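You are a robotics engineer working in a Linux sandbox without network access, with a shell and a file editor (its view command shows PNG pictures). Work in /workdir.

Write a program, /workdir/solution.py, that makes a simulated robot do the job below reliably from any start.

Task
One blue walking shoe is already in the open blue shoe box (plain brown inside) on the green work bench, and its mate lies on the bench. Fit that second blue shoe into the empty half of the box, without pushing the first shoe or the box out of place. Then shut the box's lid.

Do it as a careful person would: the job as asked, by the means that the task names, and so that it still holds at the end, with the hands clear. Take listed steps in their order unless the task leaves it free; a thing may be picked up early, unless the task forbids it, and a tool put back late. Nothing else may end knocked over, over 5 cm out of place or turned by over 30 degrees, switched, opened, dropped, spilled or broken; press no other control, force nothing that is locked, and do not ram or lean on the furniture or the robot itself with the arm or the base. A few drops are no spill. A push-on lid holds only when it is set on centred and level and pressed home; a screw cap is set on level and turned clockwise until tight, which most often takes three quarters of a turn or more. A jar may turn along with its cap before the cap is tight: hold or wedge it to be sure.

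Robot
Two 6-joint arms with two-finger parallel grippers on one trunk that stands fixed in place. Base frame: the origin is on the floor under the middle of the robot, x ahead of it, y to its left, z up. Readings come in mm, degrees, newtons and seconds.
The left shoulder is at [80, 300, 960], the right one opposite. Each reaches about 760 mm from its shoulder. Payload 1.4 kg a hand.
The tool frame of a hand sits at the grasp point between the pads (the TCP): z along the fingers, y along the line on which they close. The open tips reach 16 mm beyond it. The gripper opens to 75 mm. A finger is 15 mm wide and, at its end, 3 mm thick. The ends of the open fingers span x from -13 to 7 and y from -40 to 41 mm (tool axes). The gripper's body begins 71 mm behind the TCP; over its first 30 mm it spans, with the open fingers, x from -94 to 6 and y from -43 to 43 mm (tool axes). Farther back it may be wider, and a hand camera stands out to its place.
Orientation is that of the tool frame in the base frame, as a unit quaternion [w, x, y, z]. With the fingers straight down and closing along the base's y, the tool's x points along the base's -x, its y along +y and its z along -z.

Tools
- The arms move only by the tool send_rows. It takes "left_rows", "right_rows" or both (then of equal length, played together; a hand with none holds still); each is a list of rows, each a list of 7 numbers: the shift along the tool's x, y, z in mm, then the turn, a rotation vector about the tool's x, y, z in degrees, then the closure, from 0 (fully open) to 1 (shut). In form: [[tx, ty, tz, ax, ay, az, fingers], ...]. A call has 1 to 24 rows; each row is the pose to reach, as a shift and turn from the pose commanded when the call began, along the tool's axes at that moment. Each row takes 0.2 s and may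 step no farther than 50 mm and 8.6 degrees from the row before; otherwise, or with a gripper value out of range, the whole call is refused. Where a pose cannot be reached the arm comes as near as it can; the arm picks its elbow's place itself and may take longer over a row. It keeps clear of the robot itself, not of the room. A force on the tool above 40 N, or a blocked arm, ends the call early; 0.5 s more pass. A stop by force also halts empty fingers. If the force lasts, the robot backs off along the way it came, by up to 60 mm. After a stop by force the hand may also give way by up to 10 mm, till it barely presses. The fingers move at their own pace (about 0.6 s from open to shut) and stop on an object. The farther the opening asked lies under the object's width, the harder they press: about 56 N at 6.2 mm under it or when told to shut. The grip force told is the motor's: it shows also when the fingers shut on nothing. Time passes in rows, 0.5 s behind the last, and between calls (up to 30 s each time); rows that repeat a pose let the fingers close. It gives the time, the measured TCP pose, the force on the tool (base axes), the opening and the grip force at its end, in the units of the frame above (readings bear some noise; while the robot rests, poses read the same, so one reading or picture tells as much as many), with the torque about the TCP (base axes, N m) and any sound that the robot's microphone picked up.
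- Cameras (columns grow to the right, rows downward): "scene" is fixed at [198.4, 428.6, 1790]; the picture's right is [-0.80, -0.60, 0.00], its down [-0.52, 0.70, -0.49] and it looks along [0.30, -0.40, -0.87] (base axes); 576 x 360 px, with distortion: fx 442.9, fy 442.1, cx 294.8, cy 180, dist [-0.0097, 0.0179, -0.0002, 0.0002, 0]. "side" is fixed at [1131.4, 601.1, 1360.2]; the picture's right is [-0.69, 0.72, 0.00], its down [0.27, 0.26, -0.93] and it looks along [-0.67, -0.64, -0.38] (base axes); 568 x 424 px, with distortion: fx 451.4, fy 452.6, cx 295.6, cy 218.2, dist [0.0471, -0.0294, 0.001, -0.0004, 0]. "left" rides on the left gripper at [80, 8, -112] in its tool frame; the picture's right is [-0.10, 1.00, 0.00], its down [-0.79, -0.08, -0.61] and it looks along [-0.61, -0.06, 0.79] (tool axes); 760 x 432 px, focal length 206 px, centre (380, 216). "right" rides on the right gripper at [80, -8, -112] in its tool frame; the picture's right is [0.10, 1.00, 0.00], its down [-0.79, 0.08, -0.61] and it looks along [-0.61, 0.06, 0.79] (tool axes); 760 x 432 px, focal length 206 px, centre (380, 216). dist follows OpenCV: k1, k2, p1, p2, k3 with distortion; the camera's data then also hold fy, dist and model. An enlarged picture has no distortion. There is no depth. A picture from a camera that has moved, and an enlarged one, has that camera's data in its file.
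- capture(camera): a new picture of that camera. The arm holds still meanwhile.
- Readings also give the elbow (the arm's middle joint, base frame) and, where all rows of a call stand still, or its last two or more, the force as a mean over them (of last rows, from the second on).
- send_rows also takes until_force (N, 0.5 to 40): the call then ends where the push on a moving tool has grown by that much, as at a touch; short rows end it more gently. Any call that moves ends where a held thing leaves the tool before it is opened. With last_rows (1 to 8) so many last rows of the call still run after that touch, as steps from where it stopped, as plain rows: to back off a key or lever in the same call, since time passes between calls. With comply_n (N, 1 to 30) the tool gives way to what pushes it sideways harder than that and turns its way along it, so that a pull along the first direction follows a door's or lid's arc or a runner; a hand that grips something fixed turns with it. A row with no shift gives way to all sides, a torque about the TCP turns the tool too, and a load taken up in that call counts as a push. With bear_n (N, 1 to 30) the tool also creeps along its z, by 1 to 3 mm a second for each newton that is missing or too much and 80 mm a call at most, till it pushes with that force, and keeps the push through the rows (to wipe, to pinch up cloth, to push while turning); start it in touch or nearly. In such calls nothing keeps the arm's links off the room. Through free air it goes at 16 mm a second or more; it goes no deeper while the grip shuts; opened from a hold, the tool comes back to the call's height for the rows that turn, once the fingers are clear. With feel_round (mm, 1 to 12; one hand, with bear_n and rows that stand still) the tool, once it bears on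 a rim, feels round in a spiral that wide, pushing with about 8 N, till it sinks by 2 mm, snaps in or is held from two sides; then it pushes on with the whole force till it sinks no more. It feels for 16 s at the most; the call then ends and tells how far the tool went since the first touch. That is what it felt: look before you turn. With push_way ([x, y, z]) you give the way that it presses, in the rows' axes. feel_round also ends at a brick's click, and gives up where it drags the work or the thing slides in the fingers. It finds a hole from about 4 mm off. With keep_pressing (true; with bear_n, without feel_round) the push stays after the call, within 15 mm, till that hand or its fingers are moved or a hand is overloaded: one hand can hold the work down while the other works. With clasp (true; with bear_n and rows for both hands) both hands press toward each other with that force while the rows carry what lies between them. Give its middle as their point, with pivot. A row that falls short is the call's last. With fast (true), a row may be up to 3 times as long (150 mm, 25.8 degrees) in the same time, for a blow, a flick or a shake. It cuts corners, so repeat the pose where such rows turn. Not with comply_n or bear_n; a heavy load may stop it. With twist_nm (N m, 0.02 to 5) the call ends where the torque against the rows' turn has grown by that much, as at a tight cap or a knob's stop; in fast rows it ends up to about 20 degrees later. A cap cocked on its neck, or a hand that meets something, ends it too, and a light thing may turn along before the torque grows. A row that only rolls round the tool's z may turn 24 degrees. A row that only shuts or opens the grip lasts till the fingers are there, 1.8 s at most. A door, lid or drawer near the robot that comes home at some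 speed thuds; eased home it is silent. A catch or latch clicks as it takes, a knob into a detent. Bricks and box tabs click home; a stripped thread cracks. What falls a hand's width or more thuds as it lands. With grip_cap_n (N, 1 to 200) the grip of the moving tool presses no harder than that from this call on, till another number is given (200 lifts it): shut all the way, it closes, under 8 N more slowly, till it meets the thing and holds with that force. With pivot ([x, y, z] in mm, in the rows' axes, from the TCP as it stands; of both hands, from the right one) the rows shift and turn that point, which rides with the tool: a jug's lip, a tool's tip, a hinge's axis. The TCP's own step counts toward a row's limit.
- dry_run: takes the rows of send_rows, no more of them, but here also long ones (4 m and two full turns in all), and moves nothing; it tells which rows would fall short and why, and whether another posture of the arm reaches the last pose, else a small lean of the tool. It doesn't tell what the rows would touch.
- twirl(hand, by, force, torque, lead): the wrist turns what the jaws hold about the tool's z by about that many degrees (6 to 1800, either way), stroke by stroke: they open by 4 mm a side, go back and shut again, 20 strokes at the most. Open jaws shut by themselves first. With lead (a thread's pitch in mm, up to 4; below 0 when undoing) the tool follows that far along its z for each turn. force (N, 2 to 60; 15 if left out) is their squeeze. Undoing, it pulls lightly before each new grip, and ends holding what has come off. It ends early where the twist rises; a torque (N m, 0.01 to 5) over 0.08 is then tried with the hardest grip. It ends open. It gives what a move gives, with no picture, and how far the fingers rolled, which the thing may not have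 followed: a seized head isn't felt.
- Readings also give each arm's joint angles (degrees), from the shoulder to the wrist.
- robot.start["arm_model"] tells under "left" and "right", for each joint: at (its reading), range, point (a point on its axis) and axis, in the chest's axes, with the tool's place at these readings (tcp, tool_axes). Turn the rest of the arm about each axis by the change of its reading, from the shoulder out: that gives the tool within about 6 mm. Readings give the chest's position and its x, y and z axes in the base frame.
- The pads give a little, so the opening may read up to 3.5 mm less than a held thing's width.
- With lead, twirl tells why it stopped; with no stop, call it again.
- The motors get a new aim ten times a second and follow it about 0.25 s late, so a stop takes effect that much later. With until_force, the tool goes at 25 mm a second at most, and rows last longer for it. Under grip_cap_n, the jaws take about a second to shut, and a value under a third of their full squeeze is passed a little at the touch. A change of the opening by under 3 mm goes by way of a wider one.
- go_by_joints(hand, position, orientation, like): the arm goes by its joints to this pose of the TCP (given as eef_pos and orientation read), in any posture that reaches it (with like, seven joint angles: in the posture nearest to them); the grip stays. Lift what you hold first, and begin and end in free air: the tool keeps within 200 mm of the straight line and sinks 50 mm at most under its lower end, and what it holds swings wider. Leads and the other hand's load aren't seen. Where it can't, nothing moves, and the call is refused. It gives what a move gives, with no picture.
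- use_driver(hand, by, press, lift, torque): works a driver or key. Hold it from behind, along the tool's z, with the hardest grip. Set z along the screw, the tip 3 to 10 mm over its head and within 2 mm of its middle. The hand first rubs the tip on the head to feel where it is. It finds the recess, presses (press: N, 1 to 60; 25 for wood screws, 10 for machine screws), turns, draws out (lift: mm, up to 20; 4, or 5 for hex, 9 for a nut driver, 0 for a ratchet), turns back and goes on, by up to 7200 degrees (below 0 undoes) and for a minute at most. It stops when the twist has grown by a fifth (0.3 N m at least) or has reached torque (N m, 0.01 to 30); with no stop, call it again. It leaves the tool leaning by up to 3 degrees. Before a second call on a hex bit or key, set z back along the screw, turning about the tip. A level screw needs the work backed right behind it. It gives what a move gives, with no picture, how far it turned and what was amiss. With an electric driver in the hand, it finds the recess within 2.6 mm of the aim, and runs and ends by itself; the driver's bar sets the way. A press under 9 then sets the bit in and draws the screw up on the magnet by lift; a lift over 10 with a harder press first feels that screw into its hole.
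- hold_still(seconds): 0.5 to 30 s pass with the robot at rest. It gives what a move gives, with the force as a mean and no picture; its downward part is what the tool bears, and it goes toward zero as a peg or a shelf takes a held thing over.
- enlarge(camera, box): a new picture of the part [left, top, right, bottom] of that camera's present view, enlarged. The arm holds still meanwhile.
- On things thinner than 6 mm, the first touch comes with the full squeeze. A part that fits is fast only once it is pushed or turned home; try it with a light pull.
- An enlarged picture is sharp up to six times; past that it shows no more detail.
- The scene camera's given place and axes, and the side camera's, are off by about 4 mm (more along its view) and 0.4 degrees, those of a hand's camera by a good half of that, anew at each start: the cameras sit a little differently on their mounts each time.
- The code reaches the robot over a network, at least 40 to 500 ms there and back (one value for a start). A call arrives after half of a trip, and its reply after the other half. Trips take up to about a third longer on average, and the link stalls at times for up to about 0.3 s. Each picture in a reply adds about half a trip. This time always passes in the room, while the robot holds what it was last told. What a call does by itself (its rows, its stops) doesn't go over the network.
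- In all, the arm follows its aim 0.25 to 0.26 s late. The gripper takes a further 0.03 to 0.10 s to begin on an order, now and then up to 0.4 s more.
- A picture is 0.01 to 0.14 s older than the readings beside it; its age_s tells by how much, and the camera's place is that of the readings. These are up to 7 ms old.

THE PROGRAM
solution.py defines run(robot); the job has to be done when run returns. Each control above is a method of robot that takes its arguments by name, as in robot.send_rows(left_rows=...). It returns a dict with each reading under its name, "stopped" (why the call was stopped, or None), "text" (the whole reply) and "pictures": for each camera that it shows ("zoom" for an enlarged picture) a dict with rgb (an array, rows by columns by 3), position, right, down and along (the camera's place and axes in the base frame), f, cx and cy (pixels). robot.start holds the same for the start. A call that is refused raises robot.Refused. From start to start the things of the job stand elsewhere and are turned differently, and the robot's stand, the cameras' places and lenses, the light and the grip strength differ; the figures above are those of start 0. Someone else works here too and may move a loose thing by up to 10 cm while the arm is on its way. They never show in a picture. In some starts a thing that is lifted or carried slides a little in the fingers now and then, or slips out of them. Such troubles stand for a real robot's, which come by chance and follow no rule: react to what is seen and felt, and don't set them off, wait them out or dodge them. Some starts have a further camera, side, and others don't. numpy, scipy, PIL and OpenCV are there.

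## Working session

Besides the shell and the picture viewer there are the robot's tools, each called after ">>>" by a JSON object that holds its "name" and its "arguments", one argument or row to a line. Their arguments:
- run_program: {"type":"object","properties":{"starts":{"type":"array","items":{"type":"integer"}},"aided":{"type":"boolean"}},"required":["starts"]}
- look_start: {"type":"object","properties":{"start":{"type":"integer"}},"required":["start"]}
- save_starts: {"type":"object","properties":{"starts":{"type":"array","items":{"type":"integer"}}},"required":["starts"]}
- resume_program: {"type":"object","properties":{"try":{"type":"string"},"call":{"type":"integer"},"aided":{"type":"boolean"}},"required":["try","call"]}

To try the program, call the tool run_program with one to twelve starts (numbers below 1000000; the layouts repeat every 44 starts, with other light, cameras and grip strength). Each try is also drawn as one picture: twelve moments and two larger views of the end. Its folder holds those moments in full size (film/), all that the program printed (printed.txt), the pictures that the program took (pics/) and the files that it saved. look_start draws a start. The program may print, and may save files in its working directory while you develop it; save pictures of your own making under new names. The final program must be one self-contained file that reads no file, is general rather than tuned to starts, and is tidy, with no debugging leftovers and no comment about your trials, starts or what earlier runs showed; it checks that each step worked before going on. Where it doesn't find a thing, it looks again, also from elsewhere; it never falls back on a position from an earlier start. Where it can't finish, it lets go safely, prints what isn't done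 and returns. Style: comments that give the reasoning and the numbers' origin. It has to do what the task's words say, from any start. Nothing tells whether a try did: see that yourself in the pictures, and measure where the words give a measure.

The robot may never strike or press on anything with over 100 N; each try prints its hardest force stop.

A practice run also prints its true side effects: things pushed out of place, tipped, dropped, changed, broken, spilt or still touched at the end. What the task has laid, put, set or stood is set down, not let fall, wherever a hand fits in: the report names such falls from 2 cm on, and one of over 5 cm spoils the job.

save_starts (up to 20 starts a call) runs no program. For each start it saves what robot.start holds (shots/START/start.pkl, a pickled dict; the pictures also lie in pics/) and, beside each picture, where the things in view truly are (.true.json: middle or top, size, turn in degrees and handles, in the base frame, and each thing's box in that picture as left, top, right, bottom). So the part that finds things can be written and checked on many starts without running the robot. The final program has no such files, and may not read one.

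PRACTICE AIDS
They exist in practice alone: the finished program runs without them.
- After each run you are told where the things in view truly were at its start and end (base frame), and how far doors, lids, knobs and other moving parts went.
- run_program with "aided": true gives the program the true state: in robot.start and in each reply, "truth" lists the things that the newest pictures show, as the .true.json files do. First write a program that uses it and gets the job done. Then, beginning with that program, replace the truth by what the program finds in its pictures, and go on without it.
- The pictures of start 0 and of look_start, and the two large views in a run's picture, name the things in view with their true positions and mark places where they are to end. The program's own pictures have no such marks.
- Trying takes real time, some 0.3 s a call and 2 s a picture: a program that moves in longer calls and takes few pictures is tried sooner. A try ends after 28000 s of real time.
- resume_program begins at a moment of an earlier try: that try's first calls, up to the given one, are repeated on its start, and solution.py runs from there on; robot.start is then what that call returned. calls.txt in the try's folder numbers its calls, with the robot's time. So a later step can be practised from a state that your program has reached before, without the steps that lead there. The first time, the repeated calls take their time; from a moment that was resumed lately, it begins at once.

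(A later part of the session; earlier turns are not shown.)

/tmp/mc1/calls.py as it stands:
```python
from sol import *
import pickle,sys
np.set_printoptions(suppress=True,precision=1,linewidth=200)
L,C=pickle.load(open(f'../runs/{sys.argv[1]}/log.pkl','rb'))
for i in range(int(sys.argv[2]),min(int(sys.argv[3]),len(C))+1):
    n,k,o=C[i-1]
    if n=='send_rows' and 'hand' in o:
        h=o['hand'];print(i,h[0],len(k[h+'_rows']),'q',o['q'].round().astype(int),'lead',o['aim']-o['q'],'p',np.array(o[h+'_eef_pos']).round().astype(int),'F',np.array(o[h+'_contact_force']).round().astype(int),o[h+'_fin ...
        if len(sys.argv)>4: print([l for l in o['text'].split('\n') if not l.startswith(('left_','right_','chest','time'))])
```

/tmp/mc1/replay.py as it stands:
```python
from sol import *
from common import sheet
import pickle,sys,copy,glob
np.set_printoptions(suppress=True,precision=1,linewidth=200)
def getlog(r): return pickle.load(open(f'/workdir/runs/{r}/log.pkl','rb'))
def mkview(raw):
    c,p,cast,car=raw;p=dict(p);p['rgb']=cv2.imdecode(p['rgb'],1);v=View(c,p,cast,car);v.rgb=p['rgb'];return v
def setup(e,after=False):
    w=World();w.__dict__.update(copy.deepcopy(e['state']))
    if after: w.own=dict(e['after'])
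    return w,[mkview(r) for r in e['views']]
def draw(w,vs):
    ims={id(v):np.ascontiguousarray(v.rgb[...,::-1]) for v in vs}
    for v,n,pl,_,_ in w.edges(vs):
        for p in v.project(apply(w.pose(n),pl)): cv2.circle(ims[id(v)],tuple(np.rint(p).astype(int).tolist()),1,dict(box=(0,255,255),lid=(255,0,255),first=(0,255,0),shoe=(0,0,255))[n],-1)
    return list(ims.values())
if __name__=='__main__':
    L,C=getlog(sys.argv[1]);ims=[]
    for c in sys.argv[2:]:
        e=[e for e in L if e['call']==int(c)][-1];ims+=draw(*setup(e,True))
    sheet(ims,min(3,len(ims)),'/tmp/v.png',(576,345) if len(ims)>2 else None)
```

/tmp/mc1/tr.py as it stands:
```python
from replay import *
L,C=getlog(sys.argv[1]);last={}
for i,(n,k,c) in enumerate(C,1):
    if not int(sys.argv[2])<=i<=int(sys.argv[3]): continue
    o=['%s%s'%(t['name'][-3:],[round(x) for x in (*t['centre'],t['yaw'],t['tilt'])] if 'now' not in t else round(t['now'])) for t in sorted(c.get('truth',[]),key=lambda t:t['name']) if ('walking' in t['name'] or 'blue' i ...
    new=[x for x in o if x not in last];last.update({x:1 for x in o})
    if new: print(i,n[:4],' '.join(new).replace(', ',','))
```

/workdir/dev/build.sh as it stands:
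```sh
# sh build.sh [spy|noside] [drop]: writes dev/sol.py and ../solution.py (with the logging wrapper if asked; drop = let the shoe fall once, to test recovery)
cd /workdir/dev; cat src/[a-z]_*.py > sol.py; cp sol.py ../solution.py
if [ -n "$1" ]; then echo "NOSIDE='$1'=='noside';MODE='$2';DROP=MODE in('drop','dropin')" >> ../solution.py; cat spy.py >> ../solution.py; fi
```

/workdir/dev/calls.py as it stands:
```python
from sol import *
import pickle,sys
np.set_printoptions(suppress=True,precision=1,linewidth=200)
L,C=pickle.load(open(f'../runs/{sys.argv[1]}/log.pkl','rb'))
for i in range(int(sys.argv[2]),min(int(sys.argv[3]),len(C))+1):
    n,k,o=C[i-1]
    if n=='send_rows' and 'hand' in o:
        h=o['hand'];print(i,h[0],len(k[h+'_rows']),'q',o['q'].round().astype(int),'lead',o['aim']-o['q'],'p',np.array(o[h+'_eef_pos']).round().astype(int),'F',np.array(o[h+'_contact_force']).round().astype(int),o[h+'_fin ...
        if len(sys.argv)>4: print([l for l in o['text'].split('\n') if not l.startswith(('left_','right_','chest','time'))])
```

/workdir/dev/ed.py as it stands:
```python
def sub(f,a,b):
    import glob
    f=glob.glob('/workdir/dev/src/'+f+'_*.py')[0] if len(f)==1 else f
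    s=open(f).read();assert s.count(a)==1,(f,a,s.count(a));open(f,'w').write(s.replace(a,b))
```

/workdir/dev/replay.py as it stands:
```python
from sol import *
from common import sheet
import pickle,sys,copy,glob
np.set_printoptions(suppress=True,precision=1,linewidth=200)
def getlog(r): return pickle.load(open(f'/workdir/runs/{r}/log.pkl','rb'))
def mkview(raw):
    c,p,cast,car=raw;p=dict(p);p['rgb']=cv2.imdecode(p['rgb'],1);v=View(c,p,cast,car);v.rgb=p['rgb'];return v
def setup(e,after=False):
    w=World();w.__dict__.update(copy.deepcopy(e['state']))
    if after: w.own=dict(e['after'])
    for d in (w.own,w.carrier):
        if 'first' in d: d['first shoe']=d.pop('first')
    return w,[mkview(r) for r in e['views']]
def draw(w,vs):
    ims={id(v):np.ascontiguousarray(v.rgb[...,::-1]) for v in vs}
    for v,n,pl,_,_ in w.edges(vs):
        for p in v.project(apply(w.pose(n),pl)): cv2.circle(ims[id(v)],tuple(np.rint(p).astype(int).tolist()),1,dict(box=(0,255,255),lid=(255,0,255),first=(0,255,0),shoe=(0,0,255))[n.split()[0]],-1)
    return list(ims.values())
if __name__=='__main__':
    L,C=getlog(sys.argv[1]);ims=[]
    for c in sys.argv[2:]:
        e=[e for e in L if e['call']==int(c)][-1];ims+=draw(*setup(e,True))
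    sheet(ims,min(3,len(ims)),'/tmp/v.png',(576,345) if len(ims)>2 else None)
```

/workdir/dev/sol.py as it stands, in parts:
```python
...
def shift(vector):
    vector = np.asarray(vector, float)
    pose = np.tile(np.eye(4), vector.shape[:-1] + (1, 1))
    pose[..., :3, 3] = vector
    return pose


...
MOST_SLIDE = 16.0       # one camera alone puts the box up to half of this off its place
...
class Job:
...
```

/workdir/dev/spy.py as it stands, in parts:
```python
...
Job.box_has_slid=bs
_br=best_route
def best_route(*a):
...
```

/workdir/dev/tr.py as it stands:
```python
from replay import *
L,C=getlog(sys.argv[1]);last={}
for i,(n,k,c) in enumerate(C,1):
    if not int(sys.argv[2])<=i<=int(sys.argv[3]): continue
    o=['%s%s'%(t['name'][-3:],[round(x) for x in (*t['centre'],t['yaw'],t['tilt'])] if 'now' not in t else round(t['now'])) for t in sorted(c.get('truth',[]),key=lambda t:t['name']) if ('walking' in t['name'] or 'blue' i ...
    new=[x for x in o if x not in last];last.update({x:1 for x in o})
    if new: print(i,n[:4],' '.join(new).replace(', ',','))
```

```bash
cd /workdir/dev; export OMP_NUM_THREADS=1 OPENBLAS_NUM_THREADS=1; sed -n '/see_lid/,$p' ../runs/030_start905/dbg.txt | cut -c1-170; python tr.py 030_start905 55 150; python calls.py 030_start905 58 144
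```

```text
 60 see_lid 152 box[-14.    5.8   0.9] lid+2 shoe[-1.1  2.4  0.  -1.   0. ]
 65 look box[-10.7  10.1   0.6] lid-40 shoe[-0.9  2.7  0.  -0.6  0. ] sc.bo=0.84/165 sc.sh=0.79/44 le.bo=0.59/143 le.sh=0.78/19
 68 see_lid 151 box[-11.1   7.6   0.9] lid+1 shoe[-0.5  1.3  0.  -0.6  0. ]
 72 slid False [-2. -1.] lid 108 true 150.0
 75 slid False [-2. -1.] lid 101 true 150.0
 78 slid False [-1.9 -1. ] lid 94 true 150.0
 88 see_lid 145 box[-14.4   7.9   0.9] lid-5 shoe[-0.4  2.1  0.  -0.6  0. ]
 91 look box[-14.8   7.    0.9] lid-5 shoe[-0.6  2.1  0.  -1.2  0. ] sc.bo=0.89/270 sc.sh=0.77/71
 93 see_lid 152 box[-15.3   6.9   0.9] lid+2 shoe[-1.1  2.5  0.  -1.   0. ]
 98 look box[-11.3   3.4   0.7] lid+3 shoe[-1.3  2.5  0.  -0.9  0. ] sc.bo=0.81/167 sc.sh=0.74/47 le.bo=0.50/60
101 see_lid 153 box[-9.2  1.4  0.7] lid+3 shoe[-1.1  2.2  0.  -0.7  0. ]
106 slid False [-3.2  2.5] lid 152 true 150.0
109 slid False [-3.1  2.6] lid 144 true 144.1
112 slid False [-3.1  2.4] lid 137 true 135.6
115 slid False [-3.1  2.4] lid 129 true 127.5
118 slid False [-3.2  2.2] lid 121 true 119.8
121 slid False [-3.1  2.3] lid 114 true 111.7
124 slid False [-3.1  2. ] lid 106 true 102.7
127 slid False [-3.1  2. ] lid 98 true 95.8
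130 slid False [-3.1  1.8] lid 91 true 88.5
# 134 ['heard: thud']
139 see_lid 0 box[-15.5   6.    0.8] lid+0 shoe[ 5.6 -1.8  0.  -0.7  0. ]
142 look box[-15.9   7.3   0.8] lid+0 shoe[ 6.2 -3.   0.  -0.7  0. ] sc.bo=0.98/215
144 see_lid 0 box[-17.1   6.3   0.8] lid+0 shoe[ 7.2 -1.9  0.  -0.7  0. ]
144 Done: both shoes are in the box, and its lid is shut.
cpu 69 calls 144
55 capt box[493,-57,833,-7,0] lid150 hoe[491,-105,823,174,0] hoe[502,-5,823,-7,0]
107 send lid144
110 send lid136
113 send lid128
116 send lid120
119 send lid112
122 send lid103
125 send lid96
128 send lid88
131 send lid80
132 send lid72
133 send lid62
134 send lid0
61 l 5 q [ 55 -12 102  65   0   0] lead [-0.2  0.  -0.2  0.3  0.  -0.1] p [ 215  524 1041] F [1 2 0] 0.0 
62 l 14 q [ 23   6 109  68 -71 -26] lead [-0.5 -0.1  0.7 -0.9 -0.5 -1.5] p [ 353  244 1067] F [-2 -2  0] 0.0 
69 l 6 q [ 13   2 118  37 -71 -54] lead [-0.2 -0.6  0.4 -0.3  0.4 -0. ] p [ 375  200 1055] F [3 4 1] 0.0 
70 l 7 q [  2  -2 119  26 -68 -67] lead [-0.1 -0.6  0.1  0.2  0.4  0.2] p [ 369  143 1073] F [5 4 1] 0.0 
73 l 3 q [ -2  -2 117  26 -67 -69] lead [-0.1  0.3 -0.5  0.3  0.3  0.2] p [ 364  121 1082] F [-6 -2 -4] 0.0 
76 l 3 q [ -6   0 115  25 -66 -71] lead [-0.1  0.5 -0.6  0.3  0.2  0. ] p [ 363   98 1084] F [-1  1  0] 0.0 
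79 l 3 q [-10   2 113  24 -66 -73] lead [-0.1  0.5 -0.8  0.3  0.3  0.2] p [ 362   76 1086] F [-3  1  1] 0.0 
80 l 3 q [-14   4 112  21 -65 -75] lead [-0.1  0.7 -1.   0.8  0.3  0.3] p [ 359   52 1085] F [-1  1  0] 0.0 
81 l 3 q [-17   7 110  19 -64 -76] lead [-0.3  0.4 -0.6  0.   0.3  0.1] p [ 359   30 1078] F [-6  2 -2] 0.0 
82 l 3 q [-21  10 109  15 -64 -78] lead [-0.1  0.3 -0.7  0.4  0.4  0.1] p [ 355    7 1072] F [-3  3 -2] 0.0 
83 l 3 q [-24  12 108  12 -63 -80] lead [-0.1  0.4 -0.7  0.3  0.2  0.1] p [ 354  -12 1062] F [-2  2  1] 0.0 
84 l 3 q [-26  16 107   9 -62 -80] lead [-0.   0.4 -0.2 -0.4  0.2 -0.1] p [ 351  -32 1052] F [-1  2  0] 0.0 
85 l 4 q [-23  12 107  14 -63 -79] lead [ 0.2 -0.9  0.4  0.2 -0.2  0. ] p [ 358   -7 1067] F [ 2 -2  0] 0.0 
89 l 21 q [ 55 -13 102  65   0  -1] lead [0.5 0.2 0.1 0.2 0.1 0.6] p [ 216  519 1045] F [2 3 3] 0.0 
94 l 5 q [ 55 -13 102  65   0  -1] lead [ 0.4  0.3 -0.   0.2  0.1  0.6] p [ 216  519 1044] F [1 2 1] 0.0 
95 l 16 q [ 24  30 124 -40 -74 -36] lead [-0.1  0.4  0.8 -1.7 -0.4 -1. ] p [479 303 922] F [-2  0  2] 0.0 
102 l 7 q [ 15  34 121 -47 -67 -43] lead [-0.2  0.7 -0.7 -0.5  0.1 -0.5] p [509 251 917] F [-7 -2  3] 0.0 
103 l 1 q [ 15  35 119 -47 -67 -43] lead [-0.3  0.4 -0.3  0.1  0.2 -0. ] p [518 254 920] F [-3 -2  0] 0.0 
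104 l 7 q [ 11  27 119 -39 -65 -44] lead [-0.2 -0.6 -0.8  1.2 -0.   0.2] p [512 224 964] F [ 0  0 -3] 0.0 
107 l 4 q [ 10  23 116 -31 -65 -44] lead [-0.3 -0.8 -0.7  0.1 -0.2 -0.1] p [511 213 993] F [-5  0 -2] 0.0 
110 l 4 q [  8  20 114 -27 -65 -44] lead [-0.3 -0.7 -0.3 -0.6 -0.1 -0.5] p [ 510  197 1016] F [ 2  0 -1] 0.0 
113 l 3 q [  5  19 111 -24 -65 -44] lead [-0.2 -0.6 -0.4 -0.6 -0.4 -0.8] p [ 508  178 1034] F [ 1  1 -2] 0.0 
116 l 3 q [  3  19 108 -20 -65 -44] lead [-0.3 -0.8 -0.3 -0.6 -0.3 -0.4] p [ 506  160 1048] F [-4  0 -3] 0.0 
119 l 3 q [  0  18 106 -19 -65 -45] lead [-0.3 -0.6 -1.   0.8 -0.1  0.1] p [ 502  138 1061] F [-5  0 -3] 0.0 
122 l 3 q [ -3  18 102 -15 -65 -45] lead [-0.1  0.1 -0.8  0.7 -0.1  0.3] p [ 499  113 1077] F [-8  0 -2] 0.0 
125 l 3 q [ -6  20  99 -13 -65 -44] lead [-0.1  0.6 -0.4 -0.   0.1 -0.2] p [ 497   91 1081] F [1 1 0] 0.0 
128 l 3 q [ -9  22  97 -13 -64 -45] lead [-0.3  0.7 -0.8  0.2  0.1 -0.3] p [ 495   67 1078] F [-9  1 -2] 0.0 
131 l 3 q [-12  24  94 -12 -64 -45] lead [-0.2  0.7 -0.7  0.4  0.  -0.2] p [ 493   40 1080] F [-5  2 -1] 0.0 
132 l 3 q [-15  26  91 -12 -64 -46] lead [-0.1  0.6 -0.6  0.2  0.1 -0.1] p [ 490   15 1074] F [-7  3  0] 0.0 
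133 l 3 q [-18  29  89 -13 -63 -46] lead [-0.2  0.8 -0.8 -0.2  0.2  0. ] p [ 487   -7 1068] F [-4  2 -1] 0.0 
134 l 3 q [-20  32  86 -13 -63 -46] lead [-0.2  0.6 -0.1 -0.8  0.2  0.1] p [ 487  -31 1059] F [0 2 1] 0.0 
135 l 3 q [-23  35  85 -16 -62 -46] lead [-0.1  0.8 -0.5  0.2 -0.1  0.3] p [ 484  -52 1046] F [2 0 1] 0.0 
136 l 4 q [-20  32  85 -12 -63 -45] lead [ 0.2 -1.   0.8 -0.4 -0.1 -0.3] p [ 490  -28 1058] F [ 5 -2 -3] 0.0 
140 l 22 q [ 55 -12 102  64  -1   0] lead [-0.1 -0.6  0.4  0.5  0.4  0.2] p [ 217  523 1043] F [1 4 3] 0.0 
```

```bash
cd /workdir/dev; python - <<'E'
s=open('spy.py').read()
s=s.replace("_br=best_route",'''_rl=Job.reach_for_lid
def rl(s,a):
    h,t,an=_rl(s,a)
    if MODE=='slide' and not getattr(s,'slid',0): t=np.array(t);t[1:]=shift(-45*Z)@t[1:];t[0]=shift(-15*Z)@t[0]
    return h,t,an
Job.reach_for_lid=rl
_br=best_route''',1)
open('spy.py','w').write(s)
E
sh build.sh noside slide
```

```text
(no output)
```

>>> {"name": "run_program", "arguments": {
  "starts": [905],
  "aided": true
}}

```text
start 905: the program ran to its end; ended at 373 s after 202 calls; force stops 0; side effects: none; picture: runs/031_start905/film.png
truly, at the start (base frame, mm): walking shoe middle [449.0, -396.0, 819.0], turned 112.0 degrees; blue shoe box top [493.0, -57.0, 783.0], turned -7.0 degrees; blue shoe box lid middle [517.0, 154.0, 948.0], turned to 150.0 degrees (shut 0.0, open 150.0); olive duster middle [656.0, 234.0, 793.0], its own corners [[718.0, 296.0, 781.0], [599.0, 275.0, 782.0], [599.0, 205.0, 782.0], [720.0, 199.0, 782.0]], 36% lying open; middle bench drawer middle [456.0, 120.0, 662.0], slid to 0.0 (shut 0.0, open 330.0); school shoe middle [671.0, 375.0, 815.0], turned 4.0 degrees; walking shoe middle [502.0, -5.0, 823.0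], turned -7.0 degrees; school shoe middle [669.0, 485.0, 815.0], turned 4.0 degrees; sole brush middle [600.0, -482.0, 797.0], turned -70.0 degrees; right bench drawer middle [456.0, -387.0, 662.0], slid to 0.0 (shut 0.0, open 330.0); blue shoe box middle [493.0, -57.0, 833.0], turned -7.0 degrees; tie of the olive duster middle [755.0, 230.0, 782.0]; dark shoe brush middle [830.0, 230.0, 799.0], turned -84.0 degrees
truly, at the end (base frame, mm): walking shoe middle [497.0, -141.0, 823.0], turned -3.0 degrees; blue shoe box lid middle [506.0, -97.0, 887.0], turned to -0.0 degrees (shut 0.0, open 150.0)
truly, parts that move: blue shoe box lid turns from 0 (shut) to 150 (open) degrees: 150 at the start, -0 to 150 on the way, -0 at the end; middle bench drawer slides from 0 (shut) to 330 (open) mm: 0 at the start, 0 to 0 on the way, 0 at the end; right bench drawer slides from 0 (shut) to 330 (open) mm: 0 at the start, 0 to 0 on the way, 0 at the end; right small cupboard door turns from 0 (shut) to 112 (open) degrees: 0 at the start, 0 to 0 on the way, 0 at the end; left small cupboard door turns from 0 (shut) to 112 (open) degrees: 0 at the start, 0 to 0 on the way, 0 at the end
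Looking again: the shoe is no longer where it was.
Looking again: the right arm did not get there (stopped in row 16 (right hand): the held thing left the tool; the commanded pose is now the measured one).
Looking again: the box slid as its lid was pushed.
Looking again: the box is no longer where it was.
Done: both shoes are in the box, and its lid is shut.
```

```bash
cd /workdir/dev; export OMP_NUM_THREADS=1 OPENBLAS_NUM_THREADS=1; sed -n '/see_lid/,$p' ../runs/031_start905/dbg.txt | cut -c1-170; python tr.py 031_start905 50 250 | grep box
```

```text
105 see_lid 145 box[-14.    9.1   0.9] lid-5 shoe[-2.6  2.9  0.  -0.5  0. ]
110 look box[-12.8   8.9   0.7] lid-42 shoe[-2.2  2.7  0.  -0.3  0. ] sc.bo=0.84/166 sc.sh=0.87/56 le.bo=0.58/139 le.sh=0.66/26
113 see_lid 151 box[-11.1   7.5   0.8] lid+1 shoe[-2.8  2.4  0.  -0.3  0. ]
117 slid True [ 10.8 -10.7] lid 108 true 150.0
121 see_lid 95 box[-17.5  35.1   0.2] lid-55 shoe[-8.9 16.1  0.  -7.4  0. ]
121 Looking again: the box slid as its lid was pushed.
124 look box[-16.7  33.6   0.5] lid-55 shoe[ -7.7  15.9   0.  -10.3   0. ] sc.bo=0.33/281 sc.sh=0.17/83
127 look sc.bo=0.30/259 sc.sh=0.22/93
129 see_lid 96
134 look box[-12.2  31.    0.5] lid-55 shoe[ -2.8 -27.3   0.   -1.1   0. ] sc.bo=0.33/152 sc.sh=0.53/72 le.bo=0.44/120 le.sh=0.09/21
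137 look box[-15.6   5.    0.5] lid-49 shoe[-1.4  1.   0.  -0.3  0. ] sc.bo=0.88/285 sc.sh=0.87/95
137 Looking again: the box is no longer where it was.
140 look box[-15.3   5.9   0.5] lid-48 shoe[-1.4  1.2 -0.  -0.4  0. ] sc.bo=0.90/281 sc.sh=0.88/95
142 see_lid 145 box[-15.    9.5   0.6] lid-5 shoe[-1.8  2.1 -0.  -0.6  0. ]
147 look box[-13.5   7.8   0.5] lid+2 shoe[-1.7  2.  -0.  -0.4  0. ] sc.bo=0.83/171 sc.sh=0.88/57 le.bo=0.82/129 le.sh=0.49/22
150 see_lid 152 box[-12.7   6.5   0.5] lid+2 shoe[-0.9  1.7 -0.  -0.7  0. ]
156 look box[-12.4   6.1   0.5] lid+2 shoe[-0.9  1.6 -0.  -0.6  0. ] sc.bo=0.81/172 sc.sh=0.87/57 le.bo=0.82/123 le.sh=0.50/12
159 see_lid 152 box[-12.1   6.1   0.5] lid+2 shoe[-1.8  1.9  0.  -0.6  0. ]
164 slid False [-1.6  0.2] lid 152 true 150.0
167 slid False [-1.5  0.2] lid 144 true 144.0
170 slid False [-1.5  0.2] lid 137 true 135.6
173 slid False [-1.5  0.3] lid 129 true 128.1
176 slid False [-1.5  0.3] lid 121 true 120.3
179 slid False [-1.5  0.1] lid 114 true 112.6
182 slid False [-1.3  0. ] lid 106 true 105.2
185 slid False [-1.4 -0.2] lid 98 true 98.1
188 slid False [-1.4 -0.4] lid 90 true 90.5
# 193 ['heard: thud']
197 see_lid 0 box[-15.6   6.6   0.5] lid+0 shoe[ 1.6  2.6  0.  -0.6  0. ]
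200 look box[-15.5   7.6   0.5] lid+0 shoe[ 1.7  1.5  0.  -0.6  0. ] sc.bo=0.97/224
202 see_lid 0 box[-16.1   6.3   0.5] lid+0 shoe[ 2.2  2.8  0.  -0.6  0. ]
202 Done: both shoes are in the box, and its lid is shut.
cpu 156 calls 202
61 send box[493,-57,833,-7,0] hoe[502,-5,823,-7,0]
115 send box[505,-92,833,-4,0] hoe[495,-142,823,-4,0] hoe[512,-40,823,-4,0]
118 send box[507,-91,833,-3,0] hoe[497,-141,823,-3,0] hoe[512,-38,823,-3,0]
```

```bash
cd /workdir/dev; python - <<'E'
from ed import sub
sub('g','''> MOST_SLIDE
        world.own = before
        return slid
''','''> MOST_SLIDE
        if not slid:
            world.own = before
        return slid
''')
E
sh build.sh noside
```

```text
(no output)
```

>>> {"name": "run_program", "arguments": {
  "starts": [886,916,925,927,928,929,931,932,933,934,935,936],
  "aided": true
}}

```text
start 886: the program ran to its end; ended at 211 s after 120 calls; force stops 0; side effects: none; picture: runs/032_start886/film.png
truly, at the start (base frame, mm): walking shoe middle [675.0, -19.0, 819.0], turned 5.0 degrees; blue shoe box lid middle [400.0, 251.0, 959.0], turned to 143.3 degrees (shut 0.0, open 150.0); middle bench drawer middle [273.0, 443.0, 662.0], slid to 0.0 (shut 0.0, open 330.0); walking shoe middle [523.0, 340.0, 823.0], turned 125.0 degrees; blue shoe box middle [569.0, 368.0, 833.0], turned 125.0 degrees; olive duster middle [334.0, 665.0, 793.0], its own corners [[334.0, 752.0, 781.0], [265.0, 653.0, 782.0], [314.0, 603.0, 782.0], [404.0, 685.0, 782.0]], 36% lying open
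truly, at the end (base frame, mm): walking shoe middle [617.0, 401.0, 823.0], turned -51.0 degrees; blue shoe box lid middle [574.0, 372.0, 887.0], turned to -0.0 degrees (shut 0.0, open 150.0); olive duster middle [334.0, 665.0, 793.0], its own corners [[334.0, 752.0, 781.0], [265.0, 653.0, 782.0], [314.0, 603.0, 782.0], [404.0, 685.0, 782.0]], 36% lying open; school shoe middle [244.0, 775.0, 815.0], turned 49.0 degrees; middle bench drawer middle [273.0, 443.0, 662.0], slid to 0.0 (shut 0.0, open 330.0); tie of the olive duster middle [406.0, 732.0, 782.0]; school shoe middle [166.0, 851.0, 815.0], turned 49.0 degrees; dark shoe brush middle [460.0, 785.0, 799.0], turned -39.0 degrees; left small cupboard door middle [647.0, 589.0, 1002.0], turned to 0.0 degrees (shut 0.0, open 112.0); blue shoe box middle [569.0, 368.0, 833.0], turned 125.0 degrees
truly, parts that move: blue shoe box lid turns from 0 (shut) to 150 (open) degrees: 143.3 at the start, -0 to 150 on the way, -0 at the end; middle bench drawer slides from 0 (shut) to 330 (open) mm: 0 at the start, 0 to 0 on the way, 0 at the end; left small cupboard door turns from 0 (shut) to 112 (open) degrees: 0 at the start, 0 to 0 on the way, 0 at the end; right bench drawer slides from 0 (shut) to 330 (open) mm: 0 at the start, 0 to 0 on the way, 0 at the end; right small cupboard door turns from 0 (shut) to 112 (open) degrees: 0 at the start, 0 to 0 on the way, 0 at the end
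Done: both shoes are in the box, and its lid is shut.

start 916: the program ran to its end; ended at 301 s after 168 calls; force stops 0; side effects: none; picture: runs/032_start916/film.png
truly, at the start (base frame, mm): walking shoe middle [435.0, -261.0, 819.0], turned -148.0 degrees; blue shoe box top [597.0, 24.0, 783.0], turned -172.0 degrees; blue shoe box lid middle [627.0, -186.0, 948.0], turned to 150.0 degrees (shut 0.0, open 150.0); middle bench drawer middle [506.0, 170.0, 662.0], slid to 0.0 (shut 0.0, open 330.0); right bench drawer middle [506.0, -337.0, 662.0], slid to 0.0 (shut 0.0, open 330.0); olive duster middle [706.0, 284.0, 793.0], its own corners [[768.0, 346.0, 781.0], [649.0, 325.0, 782.0], [649.0, 255.0, 782.0], [770.0, 249.0, 782.0]], 36% lying open; blue shoe box middle [597.0, 24.0, 833.0], turned -172.0 degrees; school shoe middle [721.0, 425.0, 815.0], turned 4.0 degrees; sole brush middle [650.0, -431.0, 797.0], turned -70.0 degrees; walking shoe middle [602.0, -29.0, 823.0], turned -172.0 degrees; school shoe middle [719.0, 535.0, 815.0], turned 4.0 degrees; tie of the olive duster middle [805.0, 280.0, 782.0]
truly, at the end (base frame, mm): walking shoe middle [594.0, 70.0, 823.0], turned 8.0 degrees; blue shoe box lid middle [596.0, 31.0, 887.0], turned to -0.0 degrees (shut 0.0, open 150.0)
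truly, parts that move: blue shoe box lid turns from 0 (shut) to 150 (open) degrees: 150 at the start, -0 to 150 on the way, -0 at the end; middle bench drawer slides from 0 (shut) to 330 (open) mm: 0 at the start, 0 to 0 on the way, 0 at the end; right bench drawer slides from 0 (shut) to 330 (open) mm: 0 at the start, 0 to 0 on the way, 0 at the end; right small cupboard door turns from 0 (shut) to 112 (open) degrees: 0 at the start, 0 to 0 on the way, 0 at the end; left small cupboard door turns from 0 (shut) to 112 (open) degrees: 0 at the start, 0 to 0 on the way, 0 at the end
Done: both shoes are in the box, and its lid is shut.

start 925: the program ran to its end; ended at 164 s after 112 calls; force stops 0; side effects: none; picture: runs/032_start925/film.png
truly, at the start (base frame, mm): walking shoe middle [498.0, -432.0, 819.0], turned 164.0 degrees; blue shoe box top [568.0, -85.0, 783.0], turned 21.0 degrees; blue shoe box lid middle [492.0, 113.0, 948.0], turned to 150.0 degrees (shut 0.0, open 150.0); middle bench drawer middle [456.0, 170.0, 662.0], slid to 0.0 (shut 0.0, open 330.0); olive duster middle [656.0, 284.0, 793.0], its own corners [[718.0, 346.0, 781.0], [599.0, 325.0, 782.0], [599.0, 255.0, 782.0], [720.0, 249.0, 782.0]], 36% lying open; school shoe middle [671.0, 425.0, 815.0], turned 4.0 degrees; sole brush middle [600.0, -598.0, 797.0], turned -70.0 degrees; tie of the olive duster middle [755.0, 280.0, 782.0]; school shoe middle [669.0, 535.0, 815.0], turned 4.0 degrees; walking shoe middle [552.0, -35.0, 823.0], turned 21.0 degrees; right bench drawer middle [456.0, -337.0, 662.0], slid to 0.0 (shut 0.0, open 330.0); blue shoe box middle [568.0, -85.0, 833.0], turned 21.0 degrees; dark shoe brush middle [830.0, 280.0, 799.0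], turned -84.0 degrees
truly, at the end (base frame, mm): walking shoe middle [588.0, -132.0, 823.0], turned -159.0 degrees; blue shoe box lid middle [570.0, -91.0, 887.0], turned to -0.0 degrees (shut 0.0, open 150.0)
truly, parts that move: blue shoe box lid turns from 0 (shut) to 150 (open) degrees: 150 at the start, -0 to 150 on the way, -0 at the end; middle bench drawer slides from 0 (shut) to 330 (open) mm: 0 at the start, 0 to 0 on the way, 0 at the end; right bench drawer slides from 0 (shut) to 330 (open) mm: 0 at the start, 0 to 0 on the way, 0 at the end; right small cupboard door turns from 0 (shut) to 112 (open) degrees: 0 at the start, 0 to 0 on the way, 0 at the end; left small cupboard door turns from 0 (shut) to 112 (open) degrees: 0 at the start, 0 to 0 on the way, 0 at the end
Done: both shoes are in the box, and its lid is shut.

start 927: the program ran to its end; ended at 208 s after 108 calls; force stops 0; side effects: none; picture: runs/032_start927/film.png
truly, at the start (base frame, mm): walking shoe middle [482.0, -175.0, 819.0], turned -30.0 degrees; blue shoe box top [613.0, 127.0, 783.0], turned 72.0 degrees; blue shoe box lid middle [410.0, 191.0, 948.0], turned to 150.0 degrees (shut 0.0, open 150.0); sole brush middle [600.0, -361.0, 797.0], turned -70.0 degrees; middle bench drawer middle [456.0, 420.0, 662.0], slid to 0.0 (shut 0.0, open 330.0); right bench drawer middle [456.0, -87.0, 662.0], slid to 0.0 (shut 0.0, open 330.0); olive duster middle [656.0, 534.0, 793.0], its own corners [[718.0, 596.0, 781.0], [599.0, 575.0, 782.0], [599.0, 505.0, 782.0], [720.0, 499.0, 782.0]], 36% lying open; walking shoe middle [564.0, 146.0, 823.0], turned 72.0 degrees; blue shoe box middle [613.0, 127.0, 833.0], turned 72.0 degrees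; steel water bowl middle [780.0, -305.0, 813.0], turned -90.0 degrees; school shoe middle [671.0, 675.0, 815.0], turned 4.0 degrees; tie of the olive duster middle [755.0, 530.0, 782.0]
truly, at the end (base frame, mm): walking shoe middle [657.0, 101.0, 823.0], turned 69.0 degrees; blue shoe box top [613.0, 127.0, 783.0], turned 72.0 degrees; blue shoe box lid middle [619.0, 125.0, 887.0], turned to -0.0 degrees (shut 0.0, open 150.0)
truly, parts that move: blue shoe box lid turns from 0 (shut) to 150 (open) degrees: 150 at the start, -0 to 150 on the way, -0 at the end; middle bench drawer slides from 0 (shut) to 330 (open) mm: 0 at the start, 0 to 0 on the way, 0 at the end; right bench drawer slides from 0 (shut) to 330 (open) mm: 0 at the start, 0 to 0 on the way, 0 at the end; right small cupboard door turns from 0 (shut) to 112 (open) degrees: 0 at the start, 0 to 0 on the way, 0 at the end; left small cupboard door turns from 0 (shut) to 112 (open) degrees: 0 at the start, 0 to 0 on the way, 0 at the end
Done: both shoes are in the box, and its lid is shut.

start 928: the program ran to its end; ended at 301 s after 157 calls; force stops 0; side effects: none; picture: runs/032_start928/film.png
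truly, at the start (base frame, mm): walking shoe middle [346.0, -435.0, 819.0], turned 101.0 degrees; blue shoe box top [412.0, -128.0, 783.0], turned -166.0 degrees; blue shoe box lid middle [465.0, -334.0, 948.0], turned to 150.0 degrees (shut 0.0, open 150.0); sole brush middle [504.0, -580.0, 797.0], turned -70.0 degrees; walking shoe middle [422.0, -180.0, 823.0], turned -166.0 degrees; olive duster middle [656.0, 234.0, 793.0], its own corners [[718.0, 296.0, 781.0], [599.0, 275.0, 782.0], [599.0, 205.0, 782.0], [720.0, 199.0, 782.0]], 36% lying open; blue shoe box middle [412.0, -128.0, 833.0], turned -166.0 degrees; right bench drawer middle [456.0, -387.0, 662.0], slid to 0.0 (shut 0.0, open 330.0); middle bench drawer middle [456.0, 120.0, 662.0], slid to 0.0 (shut 0.0, open 330.0); school shoe middle [671.0, 375.0, 815.0], turned 4.0 degrees
truly, at the end (base frame, mm): walking shoe middle [404.0, -81.0, 823.0], turned -166.0 degrees; blue shoe box lid middle [410.0, -121.0, 887.0], turned to -0.0 degrees (shut 0.0, open 150.0); sole brush middle [504.0, -580.0, 797.0], turned -70.0 degrees
truly, parts that move: blue shoe box lid turns from 0 (shut) to 150 (open) degrees: 150 at the start, -0 to 150 on the way, -0 at the end; right bench drawer slides from 0 (shut) to 330 (open) mm: 0 at the start, 0 to 0 on the way, 0 at the end; middle bench drawer slides from 0 (shut) to 330 (open) mm: 0 at the start, 0 to 0 on the way, 0 at the end; right small cupboard door turns from 0 (shut) to 112 (open) degrees: 0 at the start, 0 to 0 on the way, 0 at the end; left small cupboard door turns from 0 (shut) to 112 (open) degrees: 0 at the start, 0 to 0 on the way, 0 at the end
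Done: both shoes are in the box, and its lid is shut.

start 929: the program ran to its end; ended at 249 s after 140 calls; force stops 0; side effects: none; picture: runs/032_start929/film.png
truly, at the start (base frame, mm): walking shoe middle [424.0, -340.0, 819.0], turned 164.0 degrees; blue shoe box top [488.0, -29.0, 783.0], turned -53.0 degrees; blue shoe box lid middle [658.0, 99.0, 948.0], turned to 150.0 degrees (shut 0.0, open 150.0); sole brush middle [539.0, -530.0, 797.0], turned -70.0 degrees; middle bench drawer middle [506.0, 170.0, 662.0], slid to 0.0 (shut 0.0, open 330.0); olive duster middle [706.0, 284.0, 793.0], its own corners [[768.0, 346.0, 781.0], [649.0, 325.0, 782.0], [649.0, 255.0, 782.0], [770.0, 249.0, 782.0]], 36% lying open; walking shoe middle [532.0, 0.0, 823.0], turned -53.0 degrees; blue shoe box middle [488.0, -29.0, 833.0], turned -53.0 degrees; school shoe middle [721.0, 425.0, 815.0], turned 4.0 degrees; right bench drawer middle [506.0, -337.0, 662.0], slid to 0.0 (shut 0.0, open 330.0); school shoe middle [719.0, 535.0, 815.0], turned 4.0 degrees; tie of the olive duster middle [805.0, 280.0, 782.0]
truly, at the end (base frame, mm): walking shoe middle [450.0, -59.0, 823.0], turned -53.0 degrees; blue shoe box lid middle [483.0, -33.0, 887.0], turned to -0.0 degrees (shut 0.0, open 150.0); sole brush middle [539.0, -530.0, 797.0], turned -70.0 degrees
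truly, parts that move: blue shoe box lid turns from 0 (shut) to 150 (open) degrees: 150 at the start, -0 to 150 on the way, -0 at the end; middle bench drawer slides from 0 (shut) to 330 (open) mm: 0 at the start, 0 to 0 on the way, 0 at the end; right bench drawer slides from 0 (shut) to 330 (open) mm: 0 at the start, 0 to 0 on the way, 0 at the end; right small cupboard door turns from 0 (shut) to 112 (open) degrees: 0 at the start, 0 to 0 on the way, 0 at the end; left small cupboard door turns from 0 (shut) to 112 (open) degrees: 0 at the start, 0 to 0 on the way, 0 at the end
Looking again: the right arm did not get there (stopped in row 9 (right hand): the held thing left the tool; the commanded pose is now the measured one).
Done: both shoes are in the box, and its lid is shut.

start 931: the program ran to its end; ended at 252 s after 142 calls; force stops 0; side effects: none; picture: runs/032_start931/film.png
truly, at the start (base frame, mm): walking shoe middle [509.0, -271.0, 819.0], turned -23.0 degrees; blue shoe box top [598.0, -12.0, 783.0], turned 11.0 degrees; blue shoe box lid middle [558.0, 197.0, 948.0], turned to 150.0 degrees (shut 0.0, open 150.0); right bench drawer middle [506.0, -387.0, 662.0], slid to 0.0 (shut 0.0, open 330.0); middle bench drawer middle [506.0, 120.0, 662.0], slid to 0.0 (shut 0.0, open 330.0); sole brush middle [650.0, -464.0, 797.0], turned -70.0 degrees; olive duster middle [706.0, 234.0, 793.0], its own corners [[768.0, 296.0, 781.0], [649.0, 275.0, 782.0], [649.0, 205.0, 782.0], [770.0, 199.0, 782.0]], 36% lying open; walking shoe middle [590.0, 43.0, 823.0], turned 11.0 degrees; school shoe middle [721.0, 375.0, 815.0], turned 4.0 degrees; blue shoe box middle [598.0, -12.0, 833.0], turned 11.0 degrees; school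 shoe middle [719.0, 485.0, 815.0], turned 4.0 degrees; left bench drawer middle [506.0, 627.0, 662.0], slid to 0.0 (shut 0.0, open 330.0); tie of the olive duster middle [805.0, 230.0, 782.0]
truly, at the end (base frame, mm): walking shoe middle [612.0, -60.0, 823.0], turned 11.0 degrees; blue shoe box lid middle [599.0, -18.0, 887.0], turned to -0.0 degrees (shut 0.0, open 150.0)
truly, parts that move: blue shoe box lid turns from 0 (shut) to 150 (open) degrees: 150 at the start, -0 to 150 on the way, -0 at the end; right bench drawer slides from 0 (shut) to 330 (open) mm: 0 at the start, 0 to 0 on the way, 0 at the end; middle bench drawer slides from 0 (shut) to 330 (open) mm: 0 at the start, 0 to 0 on the way, 0 at the end; left bench drawer slides from 0 (shut) to 330 (open) mm: 0 at the start, 0 to 0 on the way, 0 at the end; right small cupboard door turns from 0 (shut) to 112 (open) degrees: 0 at the start, 0 to 0 on the way, 0 at the end; left small cupboard door turns from 0 (shut) to 112 (open) degrees: 0 at the start, 0 to 0 on the way, 0 at the end
Looking again: the shoe is no longer where it was.
Done: both shoes are in the box, and its lid is shut.

start 932: the program ran to its end; ended at 242 s after 136 calls; force stops 0; side effects: none; picture: runs/032_start932/film.png
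truly, at the start (base frame, mm): walking shoe middle [525.0, -335.0, 819.0], turned -6.0 degrees; blue shoe box lid middle [540.0, 232.0, 948.0], turned to 150.0 degrees (shut 0.0, open 150.0); middle bench drawer middle [506.0, 170.0, 662.0], slid to 0.0 (shut 0.0, open 330.0); right bench drawer middle [506.0, -337.0, 662.0], slid to 0.0 (shut 0.0, open 330.0); sole brush middle [698.0, -530.0, 797.0], turned -70.0 degrees; walking shoe middle [607.0, 87.0, 823.0], turned 24.0 degrees; olive duster middle [706.0, 284.0, 793.0], its own corners [[768.0, 346.0, 781.0], [649.0, 325.0, 782.0], [649.0, 255.0, 782.0], [770.0, 249.0, 782.0]], 36% lying open; blue shoe box middle [626.0, 38.0, 833.0], turned 24.0 degrees; school shoe middle [721.0, 425.0, 815.0], turned 4.0 degrees
truly, at the end (base frame, mm): walking shoe middle [646.0, -5.0, 823.0], turned 24.0 degrees; blue shoe box lid middle [629.0, 32.0, 887.0], turned to -0.0 degrees (shut 0.0, open 150.0)
truly, parts that move: blue shoe box lid turns from 0 (shut) to 150 (open) degrees: 150 at the start, -0 to 150 on the way, -0 at the end; middle bench drawer slides from 0 (shut) to 330 (open) mm: 0 at the start, 0 to 0 on the way, 0 at the end; right bench drawer slides from 0 (shut) to 330 (open) mm: 0 at the start, 0 to 0 on the way, 0 at the end; right small cupboard door turns from 0 (shut) to 112 (open) degrees: 0 at the start, 0 to 0 on the way, 0 at the end; left small cupboard door turns from 0 (shut) to 112 (open) degrees: 0 at the start, 0 to 0 on the way, 0 at the end
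Looking again: the shoe is no longer where it was.
Done: both shoes are in the box, and its lid is shut.

start 933: the program ran to its end; ended at 232 s after 115 calls; force stops 0; side effects: none; picture: runs/032_start933/film.png
truly, at the start (base frame, mm): walking shoe middle [386.0, -429.0, 819.0], turned 49.0 degrees; blue shoe box top [516.0, -26.0, 783.0], turned 8.0 degrees; blue shoe box lid middle [488.0, 185.0, 948.0], turned to 150.0 degrees (shut 0.0, open 150.0); middle bench drawer middle [456.0, 220.0, 662.0], slid to 0.0 (shut 0.0, open 330.0); olive duster middle [656.0, 334.0, 793.0], its own corners [[718.0, 396.0, 781.0], [599.0, 375.0, 782.0], [599.0, 305.0, 782.0], [720.0, 299.0, 782.0]], 36% lying open; walking shoe middle [512.0, 27.0, 823.0], turned 8.0 degrees; sole brush middle [600.0, -548.0, 797.0], turned -70.0 degrees; school shoe middle [671.0, 475.0, 815.0], turned 4.0 degrees; blue shoe box middle [516.0, -26.0, 833.0], turned 8.0 degrees; right bench drawer middle [456.0, -287.0, 662.0], slid to 0.0 (shut 0.0, open 330.0); school shoe middle [669.0, 585.0, 815.0], turned 4.0 degrees
truly, at the end (base frame, mm): walking shoe middle [524.0, -75.0, 823.0], turned 7.0 degrees; blue shoe box lid middle [517.0, -33.0, 887.0], turned to -0.0 degrees (shut 0.0, open 150.0)
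truly, parts that move: blue shoe box lid turns from 0 (shut) to 150 (open) degrees: 150 at the start, -0 to 150 on the way, -0 at the end; middle bench drawer slides from 0 (shut) to 330 (open) mm: 0 at the start, 0 to 0 on the way, 0 at the end; right bench drawer slides from 0 (shut) to 330 (open) mm: 0 at the start, 0 to 0 on the way, 0 at the end; left small cupboard door turns from 0 (shut) to 112 (open) degrees: 0 at the start, 0 to 0 on the way, 0 at the end; right small cupboard door turns from 0 (shut) to 112 (open) degrees: 0 at the start, 0 to 0 on the way, 0 at the end
Done: both shoes are in the box, and its lid is shut.

start 934: the program ran to its end; ended at 238 s after 142 calls; force stops 0; side effects: none; picture: runs/032_start934/film.png
truly, at the start (base frame, mm): walking shoe middle [534.0, -299.0, 819.0], turned 25.0 degrees; blue shoe box top [611.0, 13.0, 783.0], turned 9.0 degrees; blue shoe box lid middle [577.0, 223.0, 948.0], turned to 150.0 degrees (shut 0.0, open 150.0); right bench drawer middle [506.0, -287.0, 662.0], slid to 0.0 (shut 0.0, open 330.0); middle bench drawer middle [506.0, 220.0, 662.0], slid to 0.0 (shut 0.0, open 330.0); sole brush middle [650.0, -543.0, 797.0], turned -70.0 degrees; blue shoe box middle [611.0, 13.0, 833.0], turned 9.0 degrees; walking shoe middle [605.0, 65.0, 823.0], turned 9.0 degrees
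truly, at the end (base frame, mm): walking shoe middle [610.0, -34.0, 823.0], turned 10.0 degrees; blue shoe box lid middle [612.0, 6.0, 887.0], turned to -0.0 degrees (shut 0.0, open 150.0)
truly, parts that move: blue shoe box lid turns from 0 (shut) to 150 (open) degrees: 150 at the start, -0 to 150 on the way, -0 at the end; right bench drawer slides from 0 (shut) to 330 (open) mm: 0 at the start, 0 to 0 on the way, 0 at the end; middle bench drawer slides from 0 (shut) to 330 (open) mm: 0 at the start, 0 to 0 on the way, 0 at the end; right small cupboard door turns from 0 (shut) to 112 (open) degrees: 0 at the start, 0 to 0 on the way, 0 at the end; left small cupboard door turns from 0 (shut) to 112 (open) degrees: 0 at the start, 0 to 0 on the way, 0 at the end
Looking again: the shoe is no longer where it was.
Done: both shoes are in the box, and its lid is shut.

start 935: the program ran to its end; ended at 184 s after 110 calls; force stops 0; side effects: none; picture: runs/032_start935/film.png
truly, at the start (base frame, mm): walking shoe middle [383.0, -243.0, 819.0], turned -53.0 degrees; blue shoe box lid middle [525.0, 247.0, 948.0], turned to 150.0 degrees (shut 0.0, open 150.0); right bench drawer middle [456.0, -387.0, 662.0], slid to 0.0 (shut 0.0, open 330.0); sole brush middle [600.0, -469.0, 797.0], turned -70.0 degrees; school shoe middle [671.0, 375.0, 815.0], turned 4.0 degrees; school shoe middle [669.0, 485.0, 815.0], turned 4.0 degrees; left bench drawer middle [456.0, 627.0, 662.0], slid to 0.0 (shut 0.0, open 330.0); olive duster middle [656.0, 234.0, 793.0], its own corners [[718.0, 296.0, 781.0], [599.0, 275.0, 782.0], [599.0, 205.0, 782.0], [720.0, 199.0, 782.0]], 36% lying open; walking shoe middle [505.0, 89.0, 823.0], turned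 -8.0 degrees; blue shoe box middle [495.0, 37.0, 833.0], turned -8.0 degrees; middle bench drawer middle [456.0, 120.0, 662.0], slid to 0.0 (shut 0.0, open 330.0); flat sandal middle [674.0, 637.0, 807.0], turned -12.0 degrees; right small cupboard door middle [824.0, -319.0, 1002.0], turned to 0.0 degrees (shut 0.0, open 112.0)
truly, at the end (base frame, mm): walking shoe middle [488.0, -12.0, 823.0], turned -8.0 degrees; blue shoe box lid middle [494.0, 30.0, 887.0], turned to -0.0 degrees (shut 0.0, open 150.0)
truly, parts that move: blue shoe box lid turns from 0 (shut) to 150 (open) degrees: 150 at the start, -0 to 150 on the way, -0 at the end; right bench drawer slides from 0 (shut) to 330 (open) mm: 0 at the start, 0 to 0 on the way, 0 at the end; left bench drawer slides from 0 (shut) to 330 (open) mm: 0 at the start, 0 to 0 on the way, 0 at the end; middle bench drawer slides from 0 (shut) to 330 (open) mm: 0 at the start, 0 to 0 on the way, 0 at the end; right small cupboard door turns from 0 (shut) to 112 (open) degrees: 0 at the start, 0 to 0 on the way, 0 at the end; left small cupboard door turns from 0 (shut) to 112 (open) degrees: 0 at the start, 0 to 0 on the way, 0 at the end
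Done: both shoes are in the box, and its lid is shut.

start 936: the program ran to its end; ended at 189 s after 122 calls; force stops 0; side effects: none; picture: runs/032_start936/film.png
truly, at the start (base frame, mm): walking shoe middle [438.0, -221.0, 819.0], turned 5.0 degrees; blue shoe box top [567.0, 56.0, 783.0], turned -29.0 degrees; blue shoe box lid middle [671.0, 241.0, 948.0], turned to 150.0 degrees (shut 0.0, open 150.0); right bench drawer middle [506.0, -287.0, 662.0], slid to 0.0 (shut 0.0, open 330.0); middle bench drawer middle [506.0, 220.0, 662.0], slid to 0.0 (shut 0.0, open 330.0); sole brush middle [593.0, -480.0, 797.0], turned -70.0 degrees; walking shoe middle [595.0, 100.0, 823.0], turned -29.0 degrees; blue shoe box middle [567.0, 56.0, 833.0], turned -29.0 degrees; olive duster middle [706.0, 334.0, 793.0], its own corners [[768.0, 396.0, 781.0], [649.0, 375.0, 782.0], [649.0, 305.0, 782.0], [770.0, 299.0, 782.0]], 36% lying open; school shoe middle [721.0, 475.0, 815.0], turned 4.0 degrees; tie of the olive duster middle [805.0, 330.0, 782.0]; school shoe middle [719.0, 585.0, 815.0], turned 4.0 degrees
truly, at the end (base frame, mm): walking shoe middle [540.0, 18.0, 823.0], turned -29.0 degrees; blue shoe box lid middle [564.0, 50.0, 887.0], turned to -0.0 degrees (shut 0.0, open 150.0)
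truly, parts that move: blue shoe box lid turns from 0 (shut) to 150 (open) degrees: 150 at the start, -0 to 150 on the way, -0 at the end; right bench drawer slides from 0 (shut) to 330 (open) mm: 0 at the start, 0 to 0 on the way, 0 at the end; middle bench drawer slides from 0 (shut) to 330 (open) mm: 0 at the start, 0 to 0 on the way, 0 at the end; left small cupboard door turns from 0 (shut) to 112 (open) degrees: 0 at the start, 0 to 0 on the way, 0 at the end; left bench drawer slides from 0 (shut) to 330 (open) mm: 0 at the start, 0 to 0 on the way, 0 at the end
Looking again: the shoe is no longer where it was.
Done: both shoes are in the box, and its lid is shut.
```

```bash
cd /workdir/runs; for d in 032_*; do echo -n "$d: "; grep ' slid ' $d/dbg.txt | tr -d '[]' | awk '{d=sqrt($4*$4+$5*$5); if(d>m)m=d; e=$7-$9; if(e<0)e=-e; if(e>n)n=e} END{printf "max slide %.1f, lid off plan %.0f; ", m, n}'; grep see_lid $d/dbg.txt | grep -o 'lid[+-][0-9]*' | tr '\n' ' '; tail -1 $d/dbg.txt; done
```

```text
032_start886: max slide 2.7, lid off plan 2; lid+2 lid+1 lid-2 lid-2 cpu 74 calls 120
032_start916: max slide 2.9, lid off plan 1; lid+3 lid-0 lid-0 lid-0 lid+1 lid+1 cpu 97 calls 168
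032_start925: max slide 1.3, lid off plan 5; lid-5 lid-2 lid+1 lid+1 cpu 54 calls 112
032_start927: max slide 5.7, lid off plan 12; lid-6 lid-1 lid-1 cpu 65 calls 108
032_start928: max slide 3.4, lid off plan 3; lid+1 lid-8 lid+1 lid-1 lid-2 cpu 149 calls 157
032_start929: max slide 2.9, lid off plan 4; lid+1 lid+1 lid-2 lid-2 cpu 75 calls 140
032_start931: max slide 2.6, lid off plan 2; lid-6 lid+1 lid+1 lid-1 lid-1 cpu 76 calls 142
032_start932: max slide 4.6, lid off plan 1; lid-7 lid+1 lid+1 lid-1 lid-1 cpu 71 calls 136
032_start933: max slide 2.9, lid off plan 3; lid+2 lid+0 lid+0 cpu 82 calls 115
032_start934: max slide 1.1, lid off plan 2; lid-3 lid+2 lid-2 lid+1 lid+1 cpu 71 calls 142
032_start935: max slide 2.4, lid off plan 2; lid+1 lid+1 lid-1 lid-1 cpu 47 calls 110
032_start936: max slide 3.3, lid off plan 2; lid+1 lid+0 lid-0 lid-0 cpu 68 calls 122
```

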